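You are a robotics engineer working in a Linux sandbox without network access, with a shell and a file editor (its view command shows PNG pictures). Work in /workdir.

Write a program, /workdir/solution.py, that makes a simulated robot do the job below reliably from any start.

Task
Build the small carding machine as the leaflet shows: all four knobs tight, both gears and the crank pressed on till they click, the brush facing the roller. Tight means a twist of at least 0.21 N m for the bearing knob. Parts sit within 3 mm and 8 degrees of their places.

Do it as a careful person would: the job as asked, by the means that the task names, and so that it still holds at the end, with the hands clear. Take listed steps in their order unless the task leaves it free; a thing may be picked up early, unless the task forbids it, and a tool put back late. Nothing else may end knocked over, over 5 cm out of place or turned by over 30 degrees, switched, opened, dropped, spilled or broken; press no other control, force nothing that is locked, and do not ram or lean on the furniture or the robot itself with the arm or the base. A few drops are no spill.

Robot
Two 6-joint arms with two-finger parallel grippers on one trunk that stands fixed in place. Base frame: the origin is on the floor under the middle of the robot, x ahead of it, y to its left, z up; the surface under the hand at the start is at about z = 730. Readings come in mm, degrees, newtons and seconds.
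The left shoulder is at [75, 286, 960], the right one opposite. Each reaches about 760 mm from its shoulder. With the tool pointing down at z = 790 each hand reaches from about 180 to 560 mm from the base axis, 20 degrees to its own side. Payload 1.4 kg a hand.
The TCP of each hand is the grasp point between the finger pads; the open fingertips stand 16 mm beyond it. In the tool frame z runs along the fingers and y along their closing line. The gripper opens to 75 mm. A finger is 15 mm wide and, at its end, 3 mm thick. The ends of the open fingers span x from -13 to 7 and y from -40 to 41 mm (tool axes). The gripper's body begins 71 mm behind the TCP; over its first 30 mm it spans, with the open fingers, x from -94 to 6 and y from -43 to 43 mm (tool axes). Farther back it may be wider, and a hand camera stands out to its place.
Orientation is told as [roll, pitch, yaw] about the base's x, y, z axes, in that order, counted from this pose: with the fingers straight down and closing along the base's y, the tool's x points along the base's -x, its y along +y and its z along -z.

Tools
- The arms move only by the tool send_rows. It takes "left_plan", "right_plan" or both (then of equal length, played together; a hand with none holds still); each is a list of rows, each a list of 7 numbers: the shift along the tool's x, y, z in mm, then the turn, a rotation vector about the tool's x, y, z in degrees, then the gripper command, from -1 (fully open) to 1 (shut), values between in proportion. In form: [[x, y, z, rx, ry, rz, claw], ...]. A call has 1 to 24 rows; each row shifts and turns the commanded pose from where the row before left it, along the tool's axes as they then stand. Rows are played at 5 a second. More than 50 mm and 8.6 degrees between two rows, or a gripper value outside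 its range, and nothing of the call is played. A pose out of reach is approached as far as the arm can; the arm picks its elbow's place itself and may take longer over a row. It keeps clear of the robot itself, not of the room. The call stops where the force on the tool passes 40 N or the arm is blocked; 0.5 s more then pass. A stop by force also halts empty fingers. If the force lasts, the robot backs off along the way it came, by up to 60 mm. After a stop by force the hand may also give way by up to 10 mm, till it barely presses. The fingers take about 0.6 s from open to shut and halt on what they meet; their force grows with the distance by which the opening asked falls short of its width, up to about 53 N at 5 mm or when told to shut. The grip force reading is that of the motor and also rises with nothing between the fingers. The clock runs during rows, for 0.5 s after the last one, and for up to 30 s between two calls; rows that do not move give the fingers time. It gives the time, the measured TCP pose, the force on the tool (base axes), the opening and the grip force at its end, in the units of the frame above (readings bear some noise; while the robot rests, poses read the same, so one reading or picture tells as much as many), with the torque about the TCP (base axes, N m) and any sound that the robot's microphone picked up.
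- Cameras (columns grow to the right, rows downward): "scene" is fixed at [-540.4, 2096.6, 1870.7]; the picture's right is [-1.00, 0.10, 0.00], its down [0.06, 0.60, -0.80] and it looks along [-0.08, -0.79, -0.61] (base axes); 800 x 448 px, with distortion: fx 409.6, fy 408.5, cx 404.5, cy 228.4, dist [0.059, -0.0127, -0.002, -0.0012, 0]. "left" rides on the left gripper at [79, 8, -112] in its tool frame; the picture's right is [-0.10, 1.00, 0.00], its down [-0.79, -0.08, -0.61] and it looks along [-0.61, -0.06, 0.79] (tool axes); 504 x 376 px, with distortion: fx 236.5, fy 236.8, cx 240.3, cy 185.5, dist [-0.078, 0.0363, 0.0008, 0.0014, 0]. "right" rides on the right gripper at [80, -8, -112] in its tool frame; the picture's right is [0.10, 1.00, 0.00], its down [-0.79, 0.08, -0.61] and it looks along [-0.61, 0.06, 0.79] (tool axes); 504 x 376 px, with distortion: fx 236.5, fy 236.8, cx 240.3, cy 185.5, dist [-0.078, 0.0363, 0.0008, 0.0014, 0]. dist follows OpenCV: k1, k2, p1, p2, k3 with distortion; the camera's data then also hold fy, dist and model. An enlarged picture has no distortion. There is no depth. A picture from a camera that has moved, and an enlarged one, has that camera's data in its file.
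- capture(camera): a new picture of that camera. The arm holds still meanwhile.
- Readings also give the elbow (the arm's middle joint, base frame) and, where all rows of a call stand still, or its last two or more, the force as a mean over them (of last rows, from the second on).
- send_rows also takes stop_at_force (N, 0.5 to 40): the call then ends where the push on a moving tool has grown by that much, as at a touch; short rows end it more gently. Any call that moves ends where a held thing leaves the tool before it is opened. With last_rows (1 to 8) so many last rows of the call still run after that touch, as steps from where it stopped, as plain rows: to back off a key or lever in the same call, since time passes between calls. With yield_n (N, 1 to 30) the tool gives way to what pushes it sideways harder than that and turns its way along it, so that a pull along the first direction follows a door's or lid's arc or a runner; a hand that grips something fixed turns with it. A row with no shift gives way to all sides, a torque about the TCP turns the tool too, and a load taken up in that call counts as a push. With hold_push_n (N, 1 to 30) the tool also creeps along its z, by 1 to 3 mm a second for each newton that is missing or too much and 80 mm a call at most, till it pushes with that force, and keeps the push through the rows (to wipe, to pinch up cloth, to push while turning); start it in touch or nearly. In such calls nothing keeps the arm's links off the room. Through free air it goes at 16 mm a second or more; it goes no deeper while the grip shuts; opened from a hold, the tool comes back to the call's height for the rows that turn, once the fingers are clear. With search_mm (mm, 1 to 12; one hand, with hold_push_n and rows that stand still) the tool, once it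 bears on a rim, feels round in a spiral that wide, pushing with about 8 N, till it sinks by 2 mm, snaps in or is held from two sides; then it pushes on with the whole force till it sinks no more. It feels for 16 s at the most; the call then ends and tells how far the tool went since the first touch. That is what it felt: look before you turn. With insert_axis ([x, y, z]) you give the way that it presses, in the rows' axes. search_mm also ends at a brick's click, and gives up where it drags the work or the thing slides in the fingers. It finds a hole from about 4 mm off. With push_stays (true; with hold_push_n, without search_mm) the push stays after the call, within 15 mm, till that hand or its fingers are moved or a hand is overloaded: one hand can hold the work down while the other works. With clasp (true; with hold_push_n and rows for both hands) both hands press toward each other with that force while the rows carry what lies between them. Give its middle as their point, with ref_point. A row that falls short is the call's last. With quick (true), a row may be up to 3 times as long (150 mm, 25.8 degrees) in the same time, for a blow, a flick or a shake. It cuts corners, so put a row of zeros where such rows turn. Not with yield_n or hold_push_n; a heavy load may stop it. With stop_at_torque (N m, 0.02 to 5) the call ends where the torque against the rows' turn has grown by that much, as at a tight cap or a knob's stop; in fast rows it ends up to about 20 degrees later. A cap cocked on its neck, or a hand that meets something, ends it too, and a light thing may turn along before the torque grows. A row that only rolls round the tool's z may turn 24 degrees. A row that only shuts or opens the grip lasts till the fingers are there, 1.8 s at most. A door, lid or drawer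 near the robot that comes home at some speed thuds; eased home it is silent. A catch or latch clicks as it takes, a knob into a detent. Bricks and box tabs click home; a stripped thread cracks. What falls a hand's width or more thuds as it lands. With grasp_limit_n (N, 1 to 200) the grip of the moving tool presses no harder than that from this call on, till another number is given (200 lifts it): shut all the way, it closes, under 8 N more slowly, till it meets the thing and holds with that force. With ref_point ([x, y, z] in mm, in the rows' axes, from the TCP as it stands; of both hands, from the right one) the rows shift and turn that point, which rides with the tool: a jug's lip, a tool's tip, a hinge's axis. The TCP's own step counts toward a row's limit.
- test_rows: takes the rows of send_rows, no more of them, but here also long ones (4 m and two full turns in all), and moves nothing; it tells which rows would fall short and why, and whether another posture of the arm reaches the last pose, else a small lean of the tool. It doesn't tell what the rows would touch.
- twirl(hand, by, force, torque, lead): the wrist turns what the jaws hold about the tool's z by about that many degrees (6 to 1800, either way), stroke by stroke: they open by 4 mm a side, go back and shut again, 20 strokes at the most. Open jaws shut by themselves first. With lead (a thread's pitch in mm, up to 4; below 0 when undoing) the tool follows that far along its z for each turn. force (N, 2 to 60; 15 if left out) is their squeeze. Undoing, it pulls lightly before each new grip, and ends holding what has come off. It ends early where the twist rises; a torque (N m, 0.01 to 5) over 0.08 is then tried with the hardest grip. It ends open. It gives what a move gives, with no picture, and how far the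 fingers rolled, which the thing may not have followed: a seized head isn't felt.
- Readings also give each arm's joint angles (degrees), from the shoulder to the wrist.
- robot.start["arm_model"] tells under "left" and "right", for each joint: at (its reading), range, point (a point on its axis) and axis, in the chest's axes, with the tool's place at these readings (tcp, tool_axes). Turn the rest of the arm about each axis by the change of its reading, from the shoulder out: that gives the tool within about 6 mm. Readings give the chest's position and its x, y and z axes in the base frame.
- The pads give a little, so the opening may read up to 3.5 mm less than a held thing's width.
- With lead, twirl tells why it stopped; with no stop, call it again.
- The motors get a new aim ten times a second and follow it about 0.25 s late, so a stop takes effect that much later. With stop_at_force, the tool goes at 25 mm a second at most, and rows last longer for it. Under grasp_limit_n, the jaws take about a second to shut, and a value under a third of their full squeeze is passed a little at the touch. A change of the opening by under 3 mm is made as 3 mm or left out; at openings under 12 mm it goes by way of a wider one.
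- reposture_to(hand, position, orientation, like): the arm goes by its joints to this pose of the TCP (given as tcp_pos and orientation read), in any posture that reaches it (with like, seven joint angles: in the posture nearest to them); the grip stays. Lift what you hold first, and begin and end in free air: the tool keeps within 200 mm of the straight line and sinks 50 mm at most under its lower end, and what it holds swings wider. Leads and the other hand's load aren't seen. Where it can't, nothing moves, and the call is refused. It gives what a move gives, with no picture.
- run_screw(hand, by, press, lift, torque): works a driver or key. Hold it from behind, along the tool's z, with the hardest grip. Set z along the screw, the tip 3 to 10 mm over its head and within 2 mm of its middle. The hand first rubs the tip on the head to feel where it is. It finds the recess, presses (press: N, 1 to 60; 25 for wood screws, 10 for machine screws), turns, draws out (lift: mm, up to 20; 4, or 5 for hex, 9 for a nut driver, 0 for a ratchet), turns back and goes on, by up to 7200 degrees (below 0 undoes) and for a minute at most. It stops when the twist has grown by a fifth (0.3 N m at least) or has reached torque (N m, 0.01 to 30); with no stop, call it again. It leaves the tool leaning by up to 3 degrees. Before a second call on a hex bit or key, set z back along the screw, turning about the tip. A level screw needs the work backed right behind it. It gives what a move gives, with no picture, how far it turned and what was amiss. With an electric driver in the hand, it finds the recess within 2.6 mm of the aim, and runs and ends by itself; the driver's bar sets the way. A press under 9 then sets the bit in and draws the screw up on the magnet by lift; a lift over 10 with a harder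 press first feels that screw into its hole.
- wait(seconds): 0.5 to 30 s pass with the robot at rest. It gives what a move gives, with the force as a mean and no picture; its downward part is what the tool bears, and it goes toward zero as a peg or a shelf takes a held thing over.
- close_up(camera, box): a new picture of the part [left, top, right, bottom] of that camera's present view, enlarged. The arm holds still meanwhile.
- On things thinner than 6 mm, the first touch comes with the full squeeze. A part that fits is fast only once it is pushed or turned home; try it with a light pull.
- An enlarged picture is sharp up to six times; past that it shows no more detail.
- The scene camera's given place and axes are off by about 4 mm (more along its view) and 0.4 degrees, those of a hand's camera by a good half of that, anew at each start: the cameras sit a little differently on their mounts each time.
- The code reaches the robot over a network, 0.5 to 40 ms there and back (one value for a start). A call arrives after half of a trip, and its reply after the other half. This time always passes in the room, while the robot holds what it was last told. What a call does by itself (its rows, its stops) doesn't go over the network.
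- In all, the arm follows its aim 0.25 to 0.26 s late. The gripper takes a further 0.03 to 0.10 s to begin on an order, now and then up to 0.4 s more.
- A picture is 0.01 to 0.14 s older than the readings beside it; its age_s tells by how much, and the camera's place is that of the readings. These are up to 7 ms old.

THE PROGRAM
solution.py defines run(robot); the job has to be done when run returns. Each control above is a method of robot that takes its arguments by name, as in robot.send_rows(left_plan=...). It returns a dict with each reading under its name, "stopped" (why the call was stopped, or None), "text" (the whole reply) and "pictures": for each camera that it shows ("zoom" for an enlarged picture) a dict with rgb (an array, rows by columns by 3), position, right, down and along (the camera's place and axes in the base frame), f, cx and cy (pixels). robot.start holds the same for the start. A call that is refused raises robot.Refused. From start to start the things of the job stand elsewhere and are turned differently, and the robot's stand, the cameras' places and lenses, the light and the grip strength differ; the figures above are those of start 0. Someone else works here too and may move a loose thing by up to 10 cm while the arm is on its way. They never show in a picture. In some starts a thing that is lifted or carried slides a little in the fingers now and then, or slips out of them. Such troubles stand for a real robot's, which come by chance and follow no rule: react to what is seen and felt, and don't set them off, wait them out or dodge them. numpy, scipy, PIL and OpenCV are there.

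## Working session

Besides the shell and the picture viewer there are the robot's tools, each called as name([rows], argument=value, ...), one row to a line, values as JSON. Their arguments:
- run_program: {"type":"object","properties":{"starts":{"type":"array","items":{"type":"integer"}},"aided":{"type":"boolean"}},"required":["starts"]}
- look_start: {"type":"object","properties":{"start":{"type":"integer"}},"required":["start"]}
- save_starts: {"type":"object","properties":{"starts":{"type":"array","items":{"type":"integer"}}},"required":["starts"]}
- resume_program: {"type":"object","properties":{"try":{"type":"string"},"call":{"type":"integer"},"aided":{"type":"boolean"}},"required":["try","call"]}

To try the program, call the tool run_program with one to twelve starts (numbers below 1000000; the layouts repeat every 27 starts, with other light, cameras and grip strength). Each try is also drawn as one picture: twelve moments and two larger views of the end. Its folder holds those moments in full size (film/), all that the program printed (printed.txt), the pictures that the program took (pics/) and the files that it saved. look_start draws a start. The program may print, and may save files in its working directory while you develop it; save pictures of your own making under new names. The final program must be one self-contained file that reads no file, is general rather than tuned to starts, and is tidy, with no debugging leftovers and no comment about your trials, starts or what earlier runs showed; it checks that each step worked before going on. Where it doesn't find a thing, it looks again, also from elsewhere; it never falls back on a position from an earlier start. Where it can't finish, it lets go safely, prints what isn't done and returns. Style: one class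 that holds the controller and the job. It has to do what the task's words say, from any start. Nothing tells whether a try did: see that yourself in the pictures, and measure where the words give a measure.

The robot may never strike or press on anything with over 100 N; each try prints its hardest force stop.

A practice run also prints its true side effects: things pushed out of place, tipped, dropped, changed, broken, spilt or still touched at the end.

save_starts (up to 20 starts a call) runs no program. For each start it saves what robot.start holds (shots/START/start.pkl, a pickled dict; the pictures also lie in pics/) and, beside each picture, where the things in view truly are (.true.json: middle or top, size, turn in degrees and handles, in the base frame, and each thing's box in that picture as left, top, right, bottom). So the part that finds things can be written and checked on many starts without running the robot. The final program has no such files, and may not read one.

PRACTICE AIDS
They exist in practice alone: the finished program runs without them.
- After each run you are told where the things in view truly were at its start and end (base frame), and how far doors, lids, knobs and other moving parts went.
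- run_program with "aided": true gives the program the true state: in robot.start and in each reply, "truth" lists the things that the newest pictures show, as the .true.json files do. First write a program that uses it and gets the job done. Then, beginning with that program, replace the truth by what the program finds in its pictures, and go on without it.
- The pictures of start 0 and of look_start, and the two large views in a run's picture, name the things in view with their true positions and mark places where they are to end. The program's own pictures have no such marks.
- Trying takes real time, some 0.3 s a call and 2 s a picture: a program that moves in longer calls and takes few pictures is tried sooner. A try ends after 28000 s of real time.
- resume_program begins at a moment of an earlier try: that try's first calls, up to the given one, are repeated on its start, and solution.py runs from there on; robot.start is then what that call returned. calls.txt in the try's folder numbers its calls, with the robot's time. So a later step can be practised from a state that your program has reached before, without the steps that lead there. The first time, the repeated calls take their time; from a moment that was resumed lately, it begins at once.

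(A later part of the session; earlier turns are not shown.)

View /workdir/pics/end076_a.png

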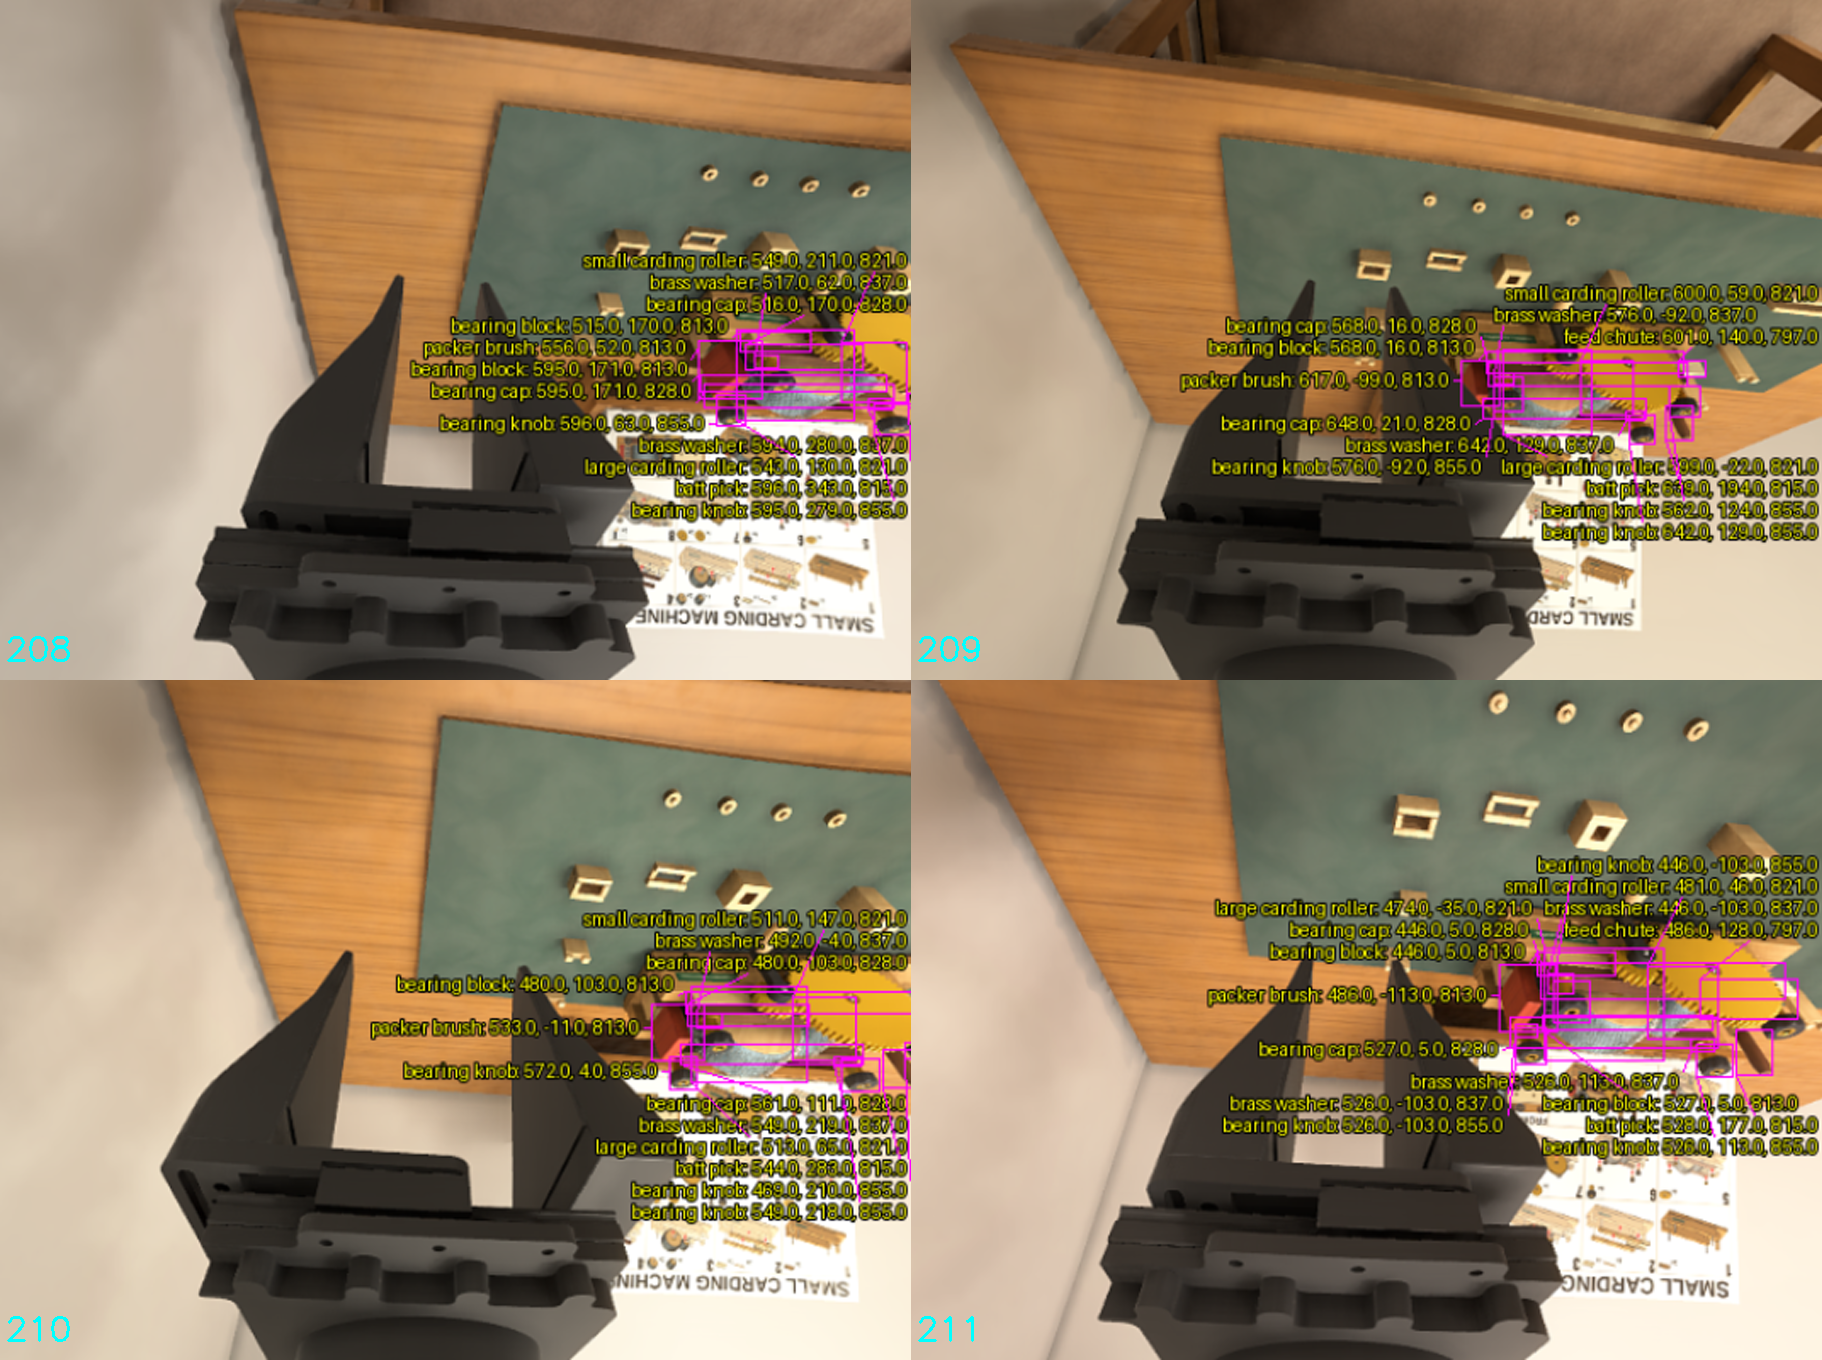

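View /workdir/pics/end076_b.png

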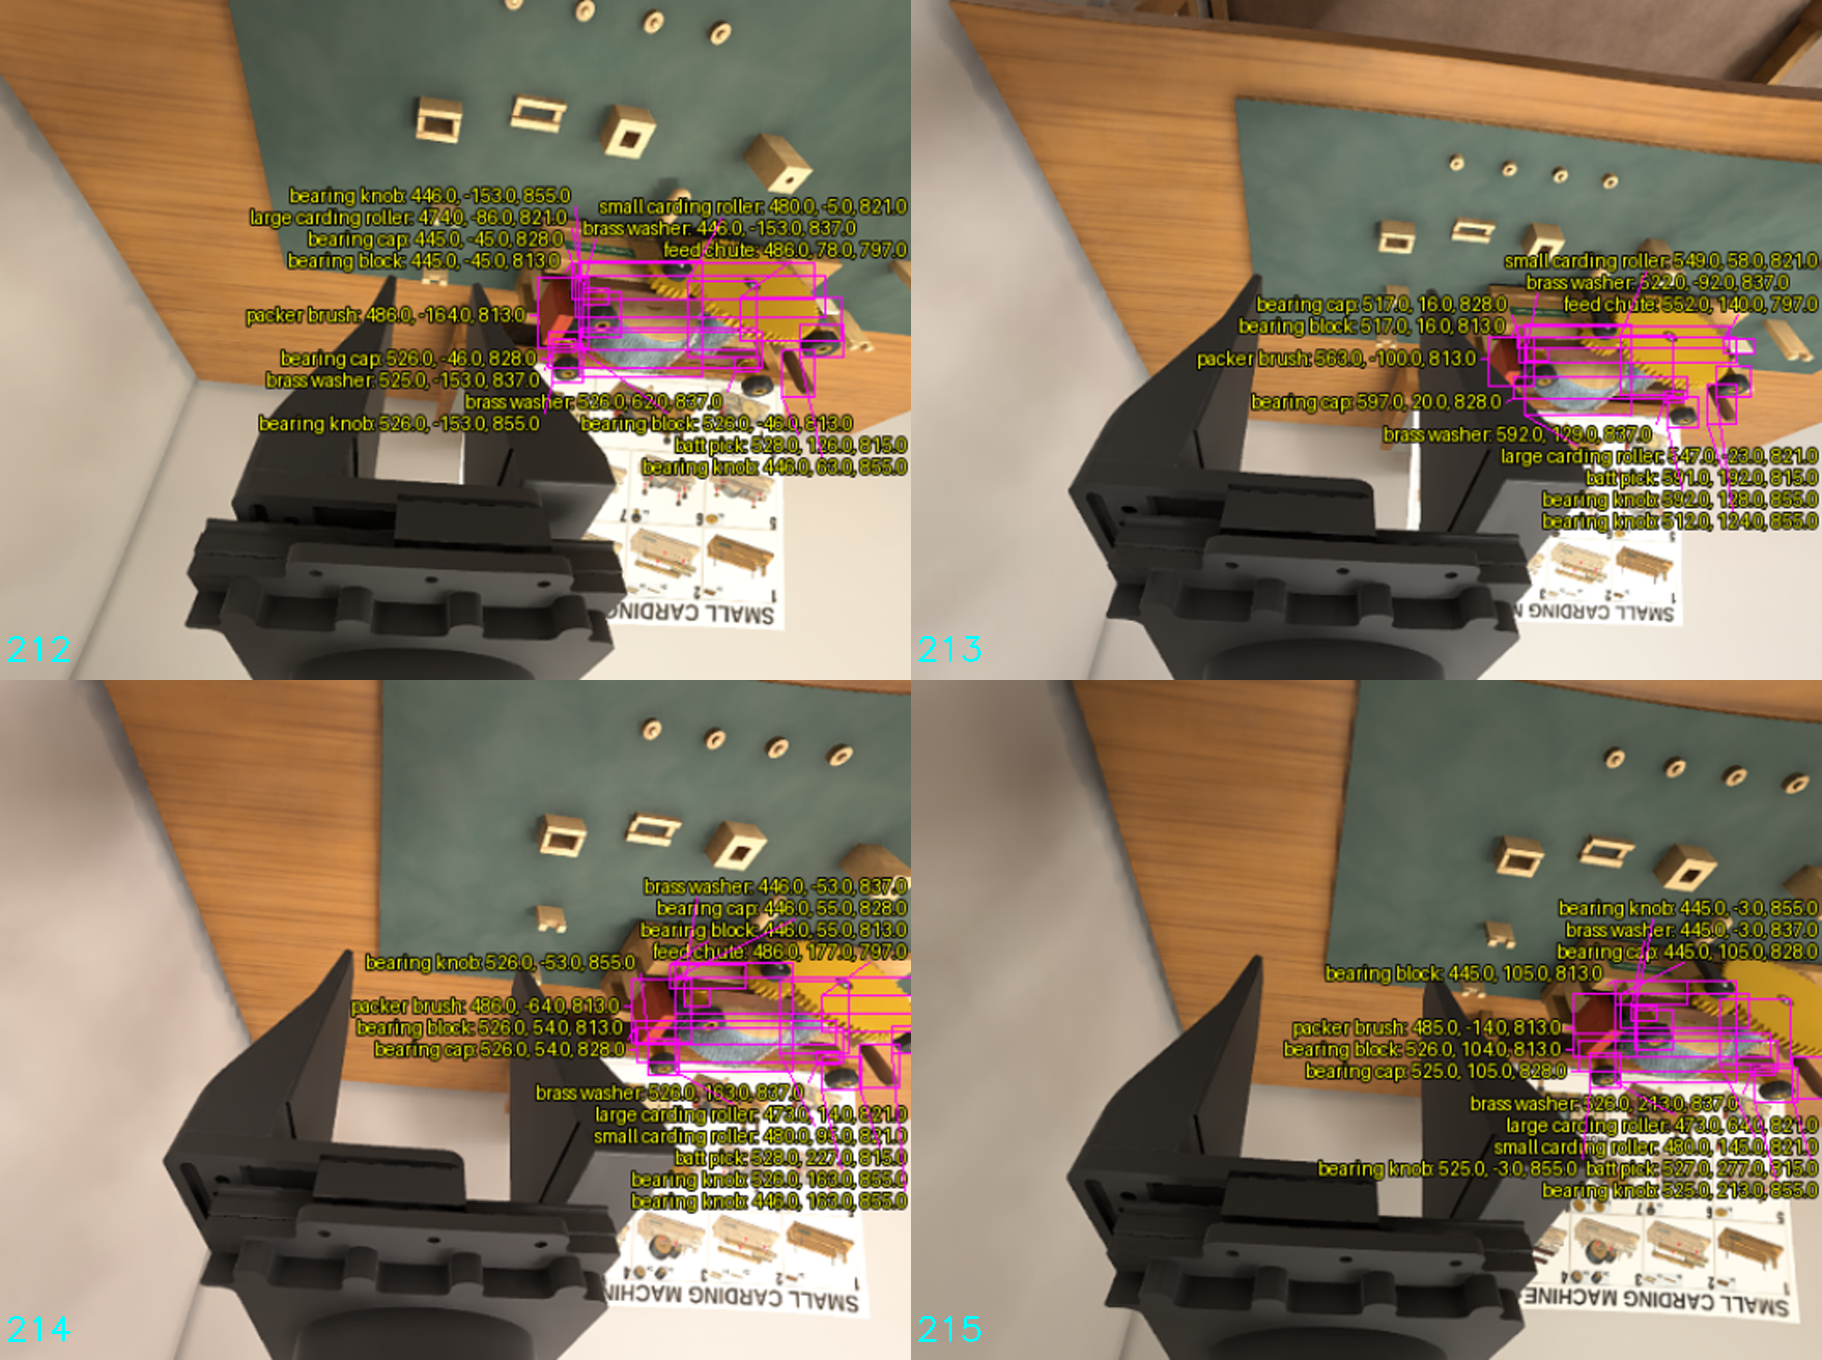

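View /workdir/pics/end076_c.png

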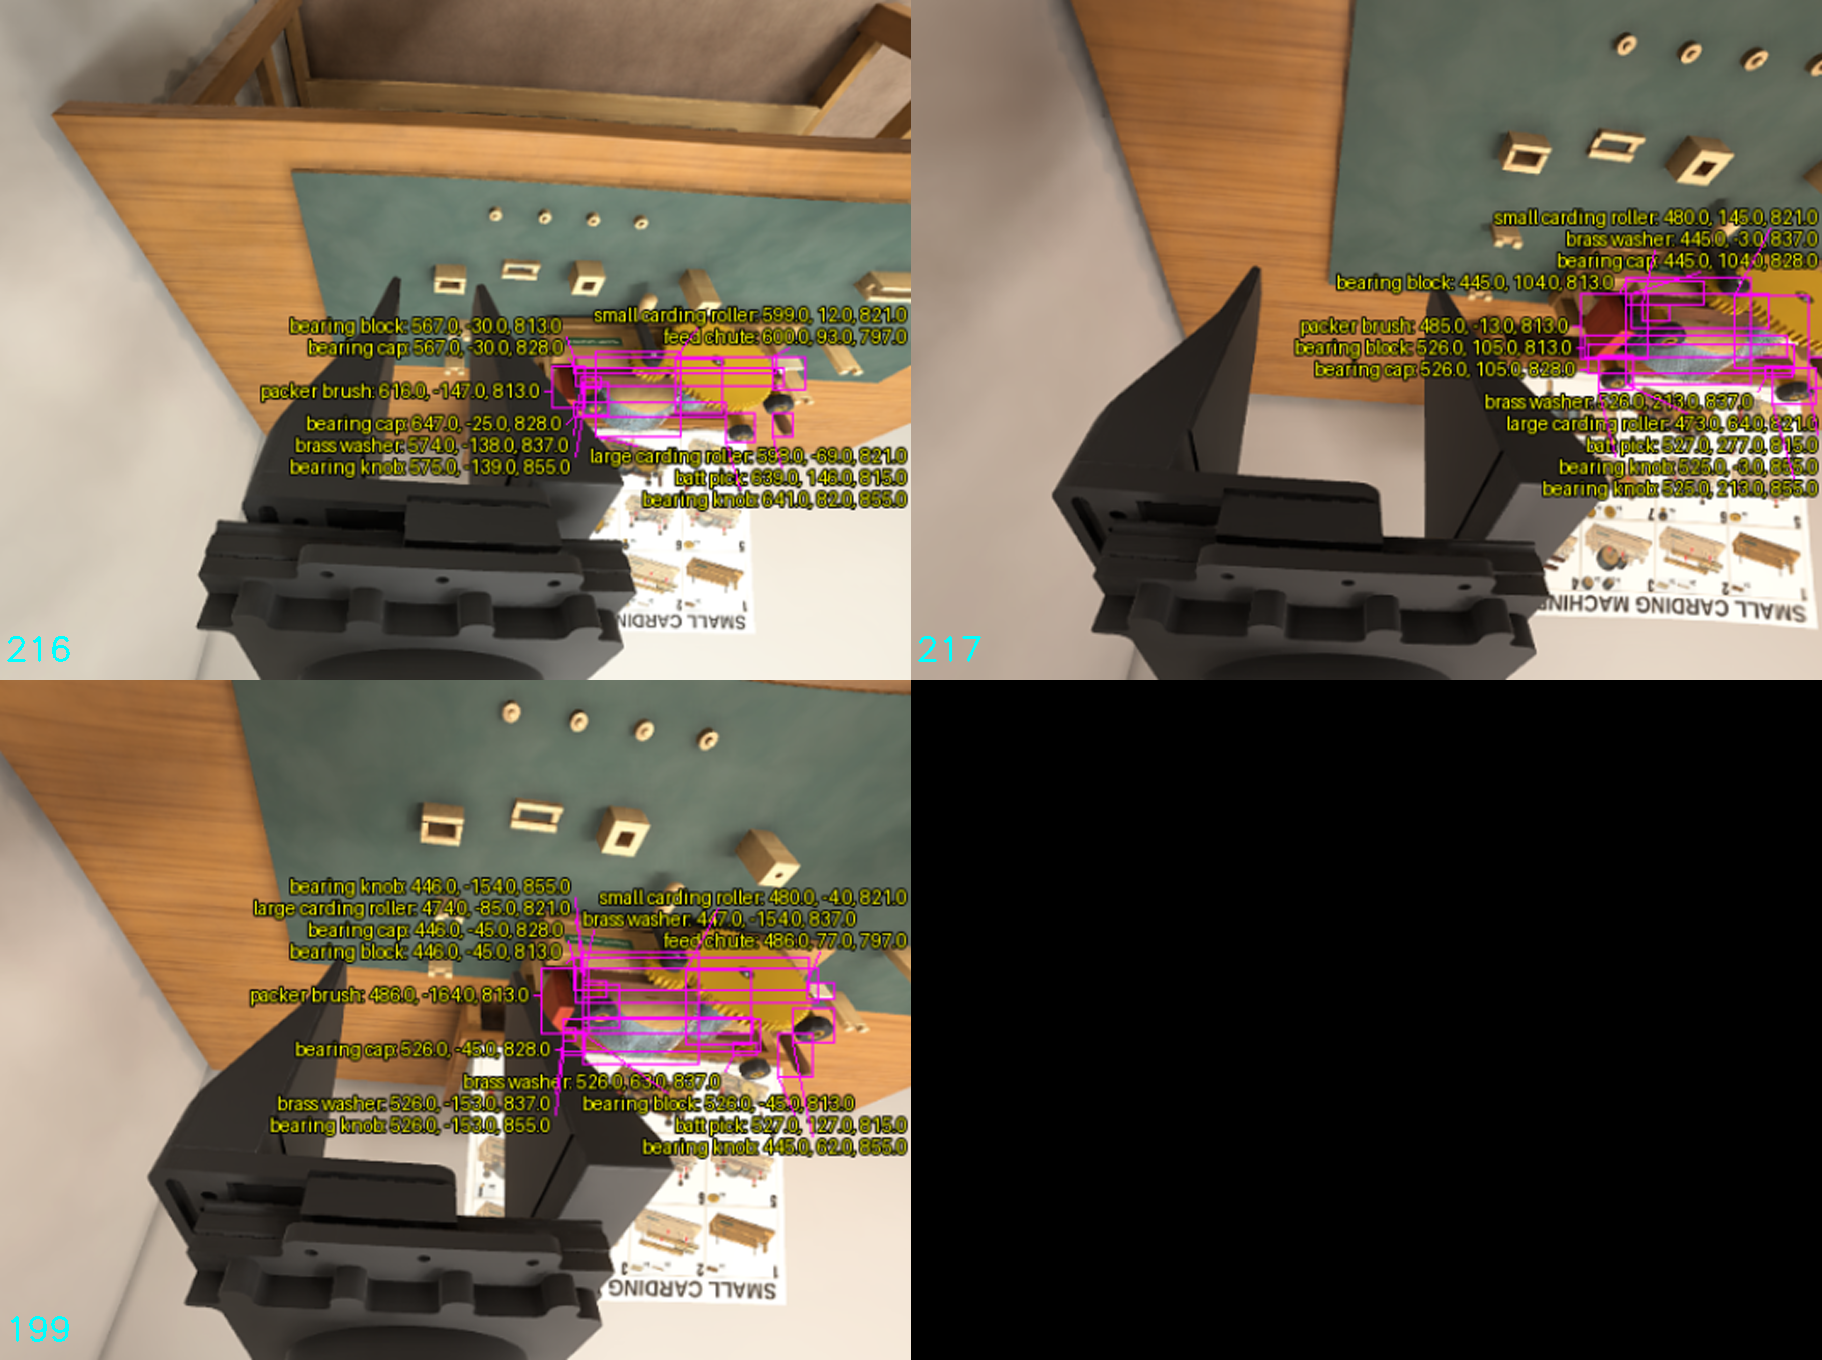

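```bash
cd /workdir; cmp solution.py runs/076_start217/solution.py && echo "identical to the tested file"; wc -l solution.py; grep -n "^import\|^from\|^class \|^def run" solution.py; echo "-- file access / leftovers:"; grep -nE "\bopen\(|pickle|imwrite|imread|\.save\(|truth|TODO|debug|start [0-9]" solution.py; echo "-- prints:"; grep -n "print(" solution.py; awk 'length>120' solution.py | wc -l; python3 -c "import solution; print(callable(solution.run))"
```

```text
identical to the tested file
2776 solution.py
7:import contextlib
8:import itertools
9:import re
10:from types import SimpleNamespace
12:import cv2
13:import numpy as np
14:from scipy.ndimage import gaussian_filter1d, maximum_filter1d, uniform_filter
15:from scipy.spatial import ConvexHull
16:from scipy.spatial.distance import cdist
17:from scipy.spatial.transform import Rotation
687:class Trouble(Exception):
694:class CardingMachineBuilder:
2775:def run(robot):
-- file access / leftovers:
-- prints:
2679:                print(f'{place.name}: {trouble}')
2769:            print(f'Stopped: {trouble}.')
2772:        print('Not done: ' + ', '.join(missing) if missing else 'The carding machine is built.')
0
True
```

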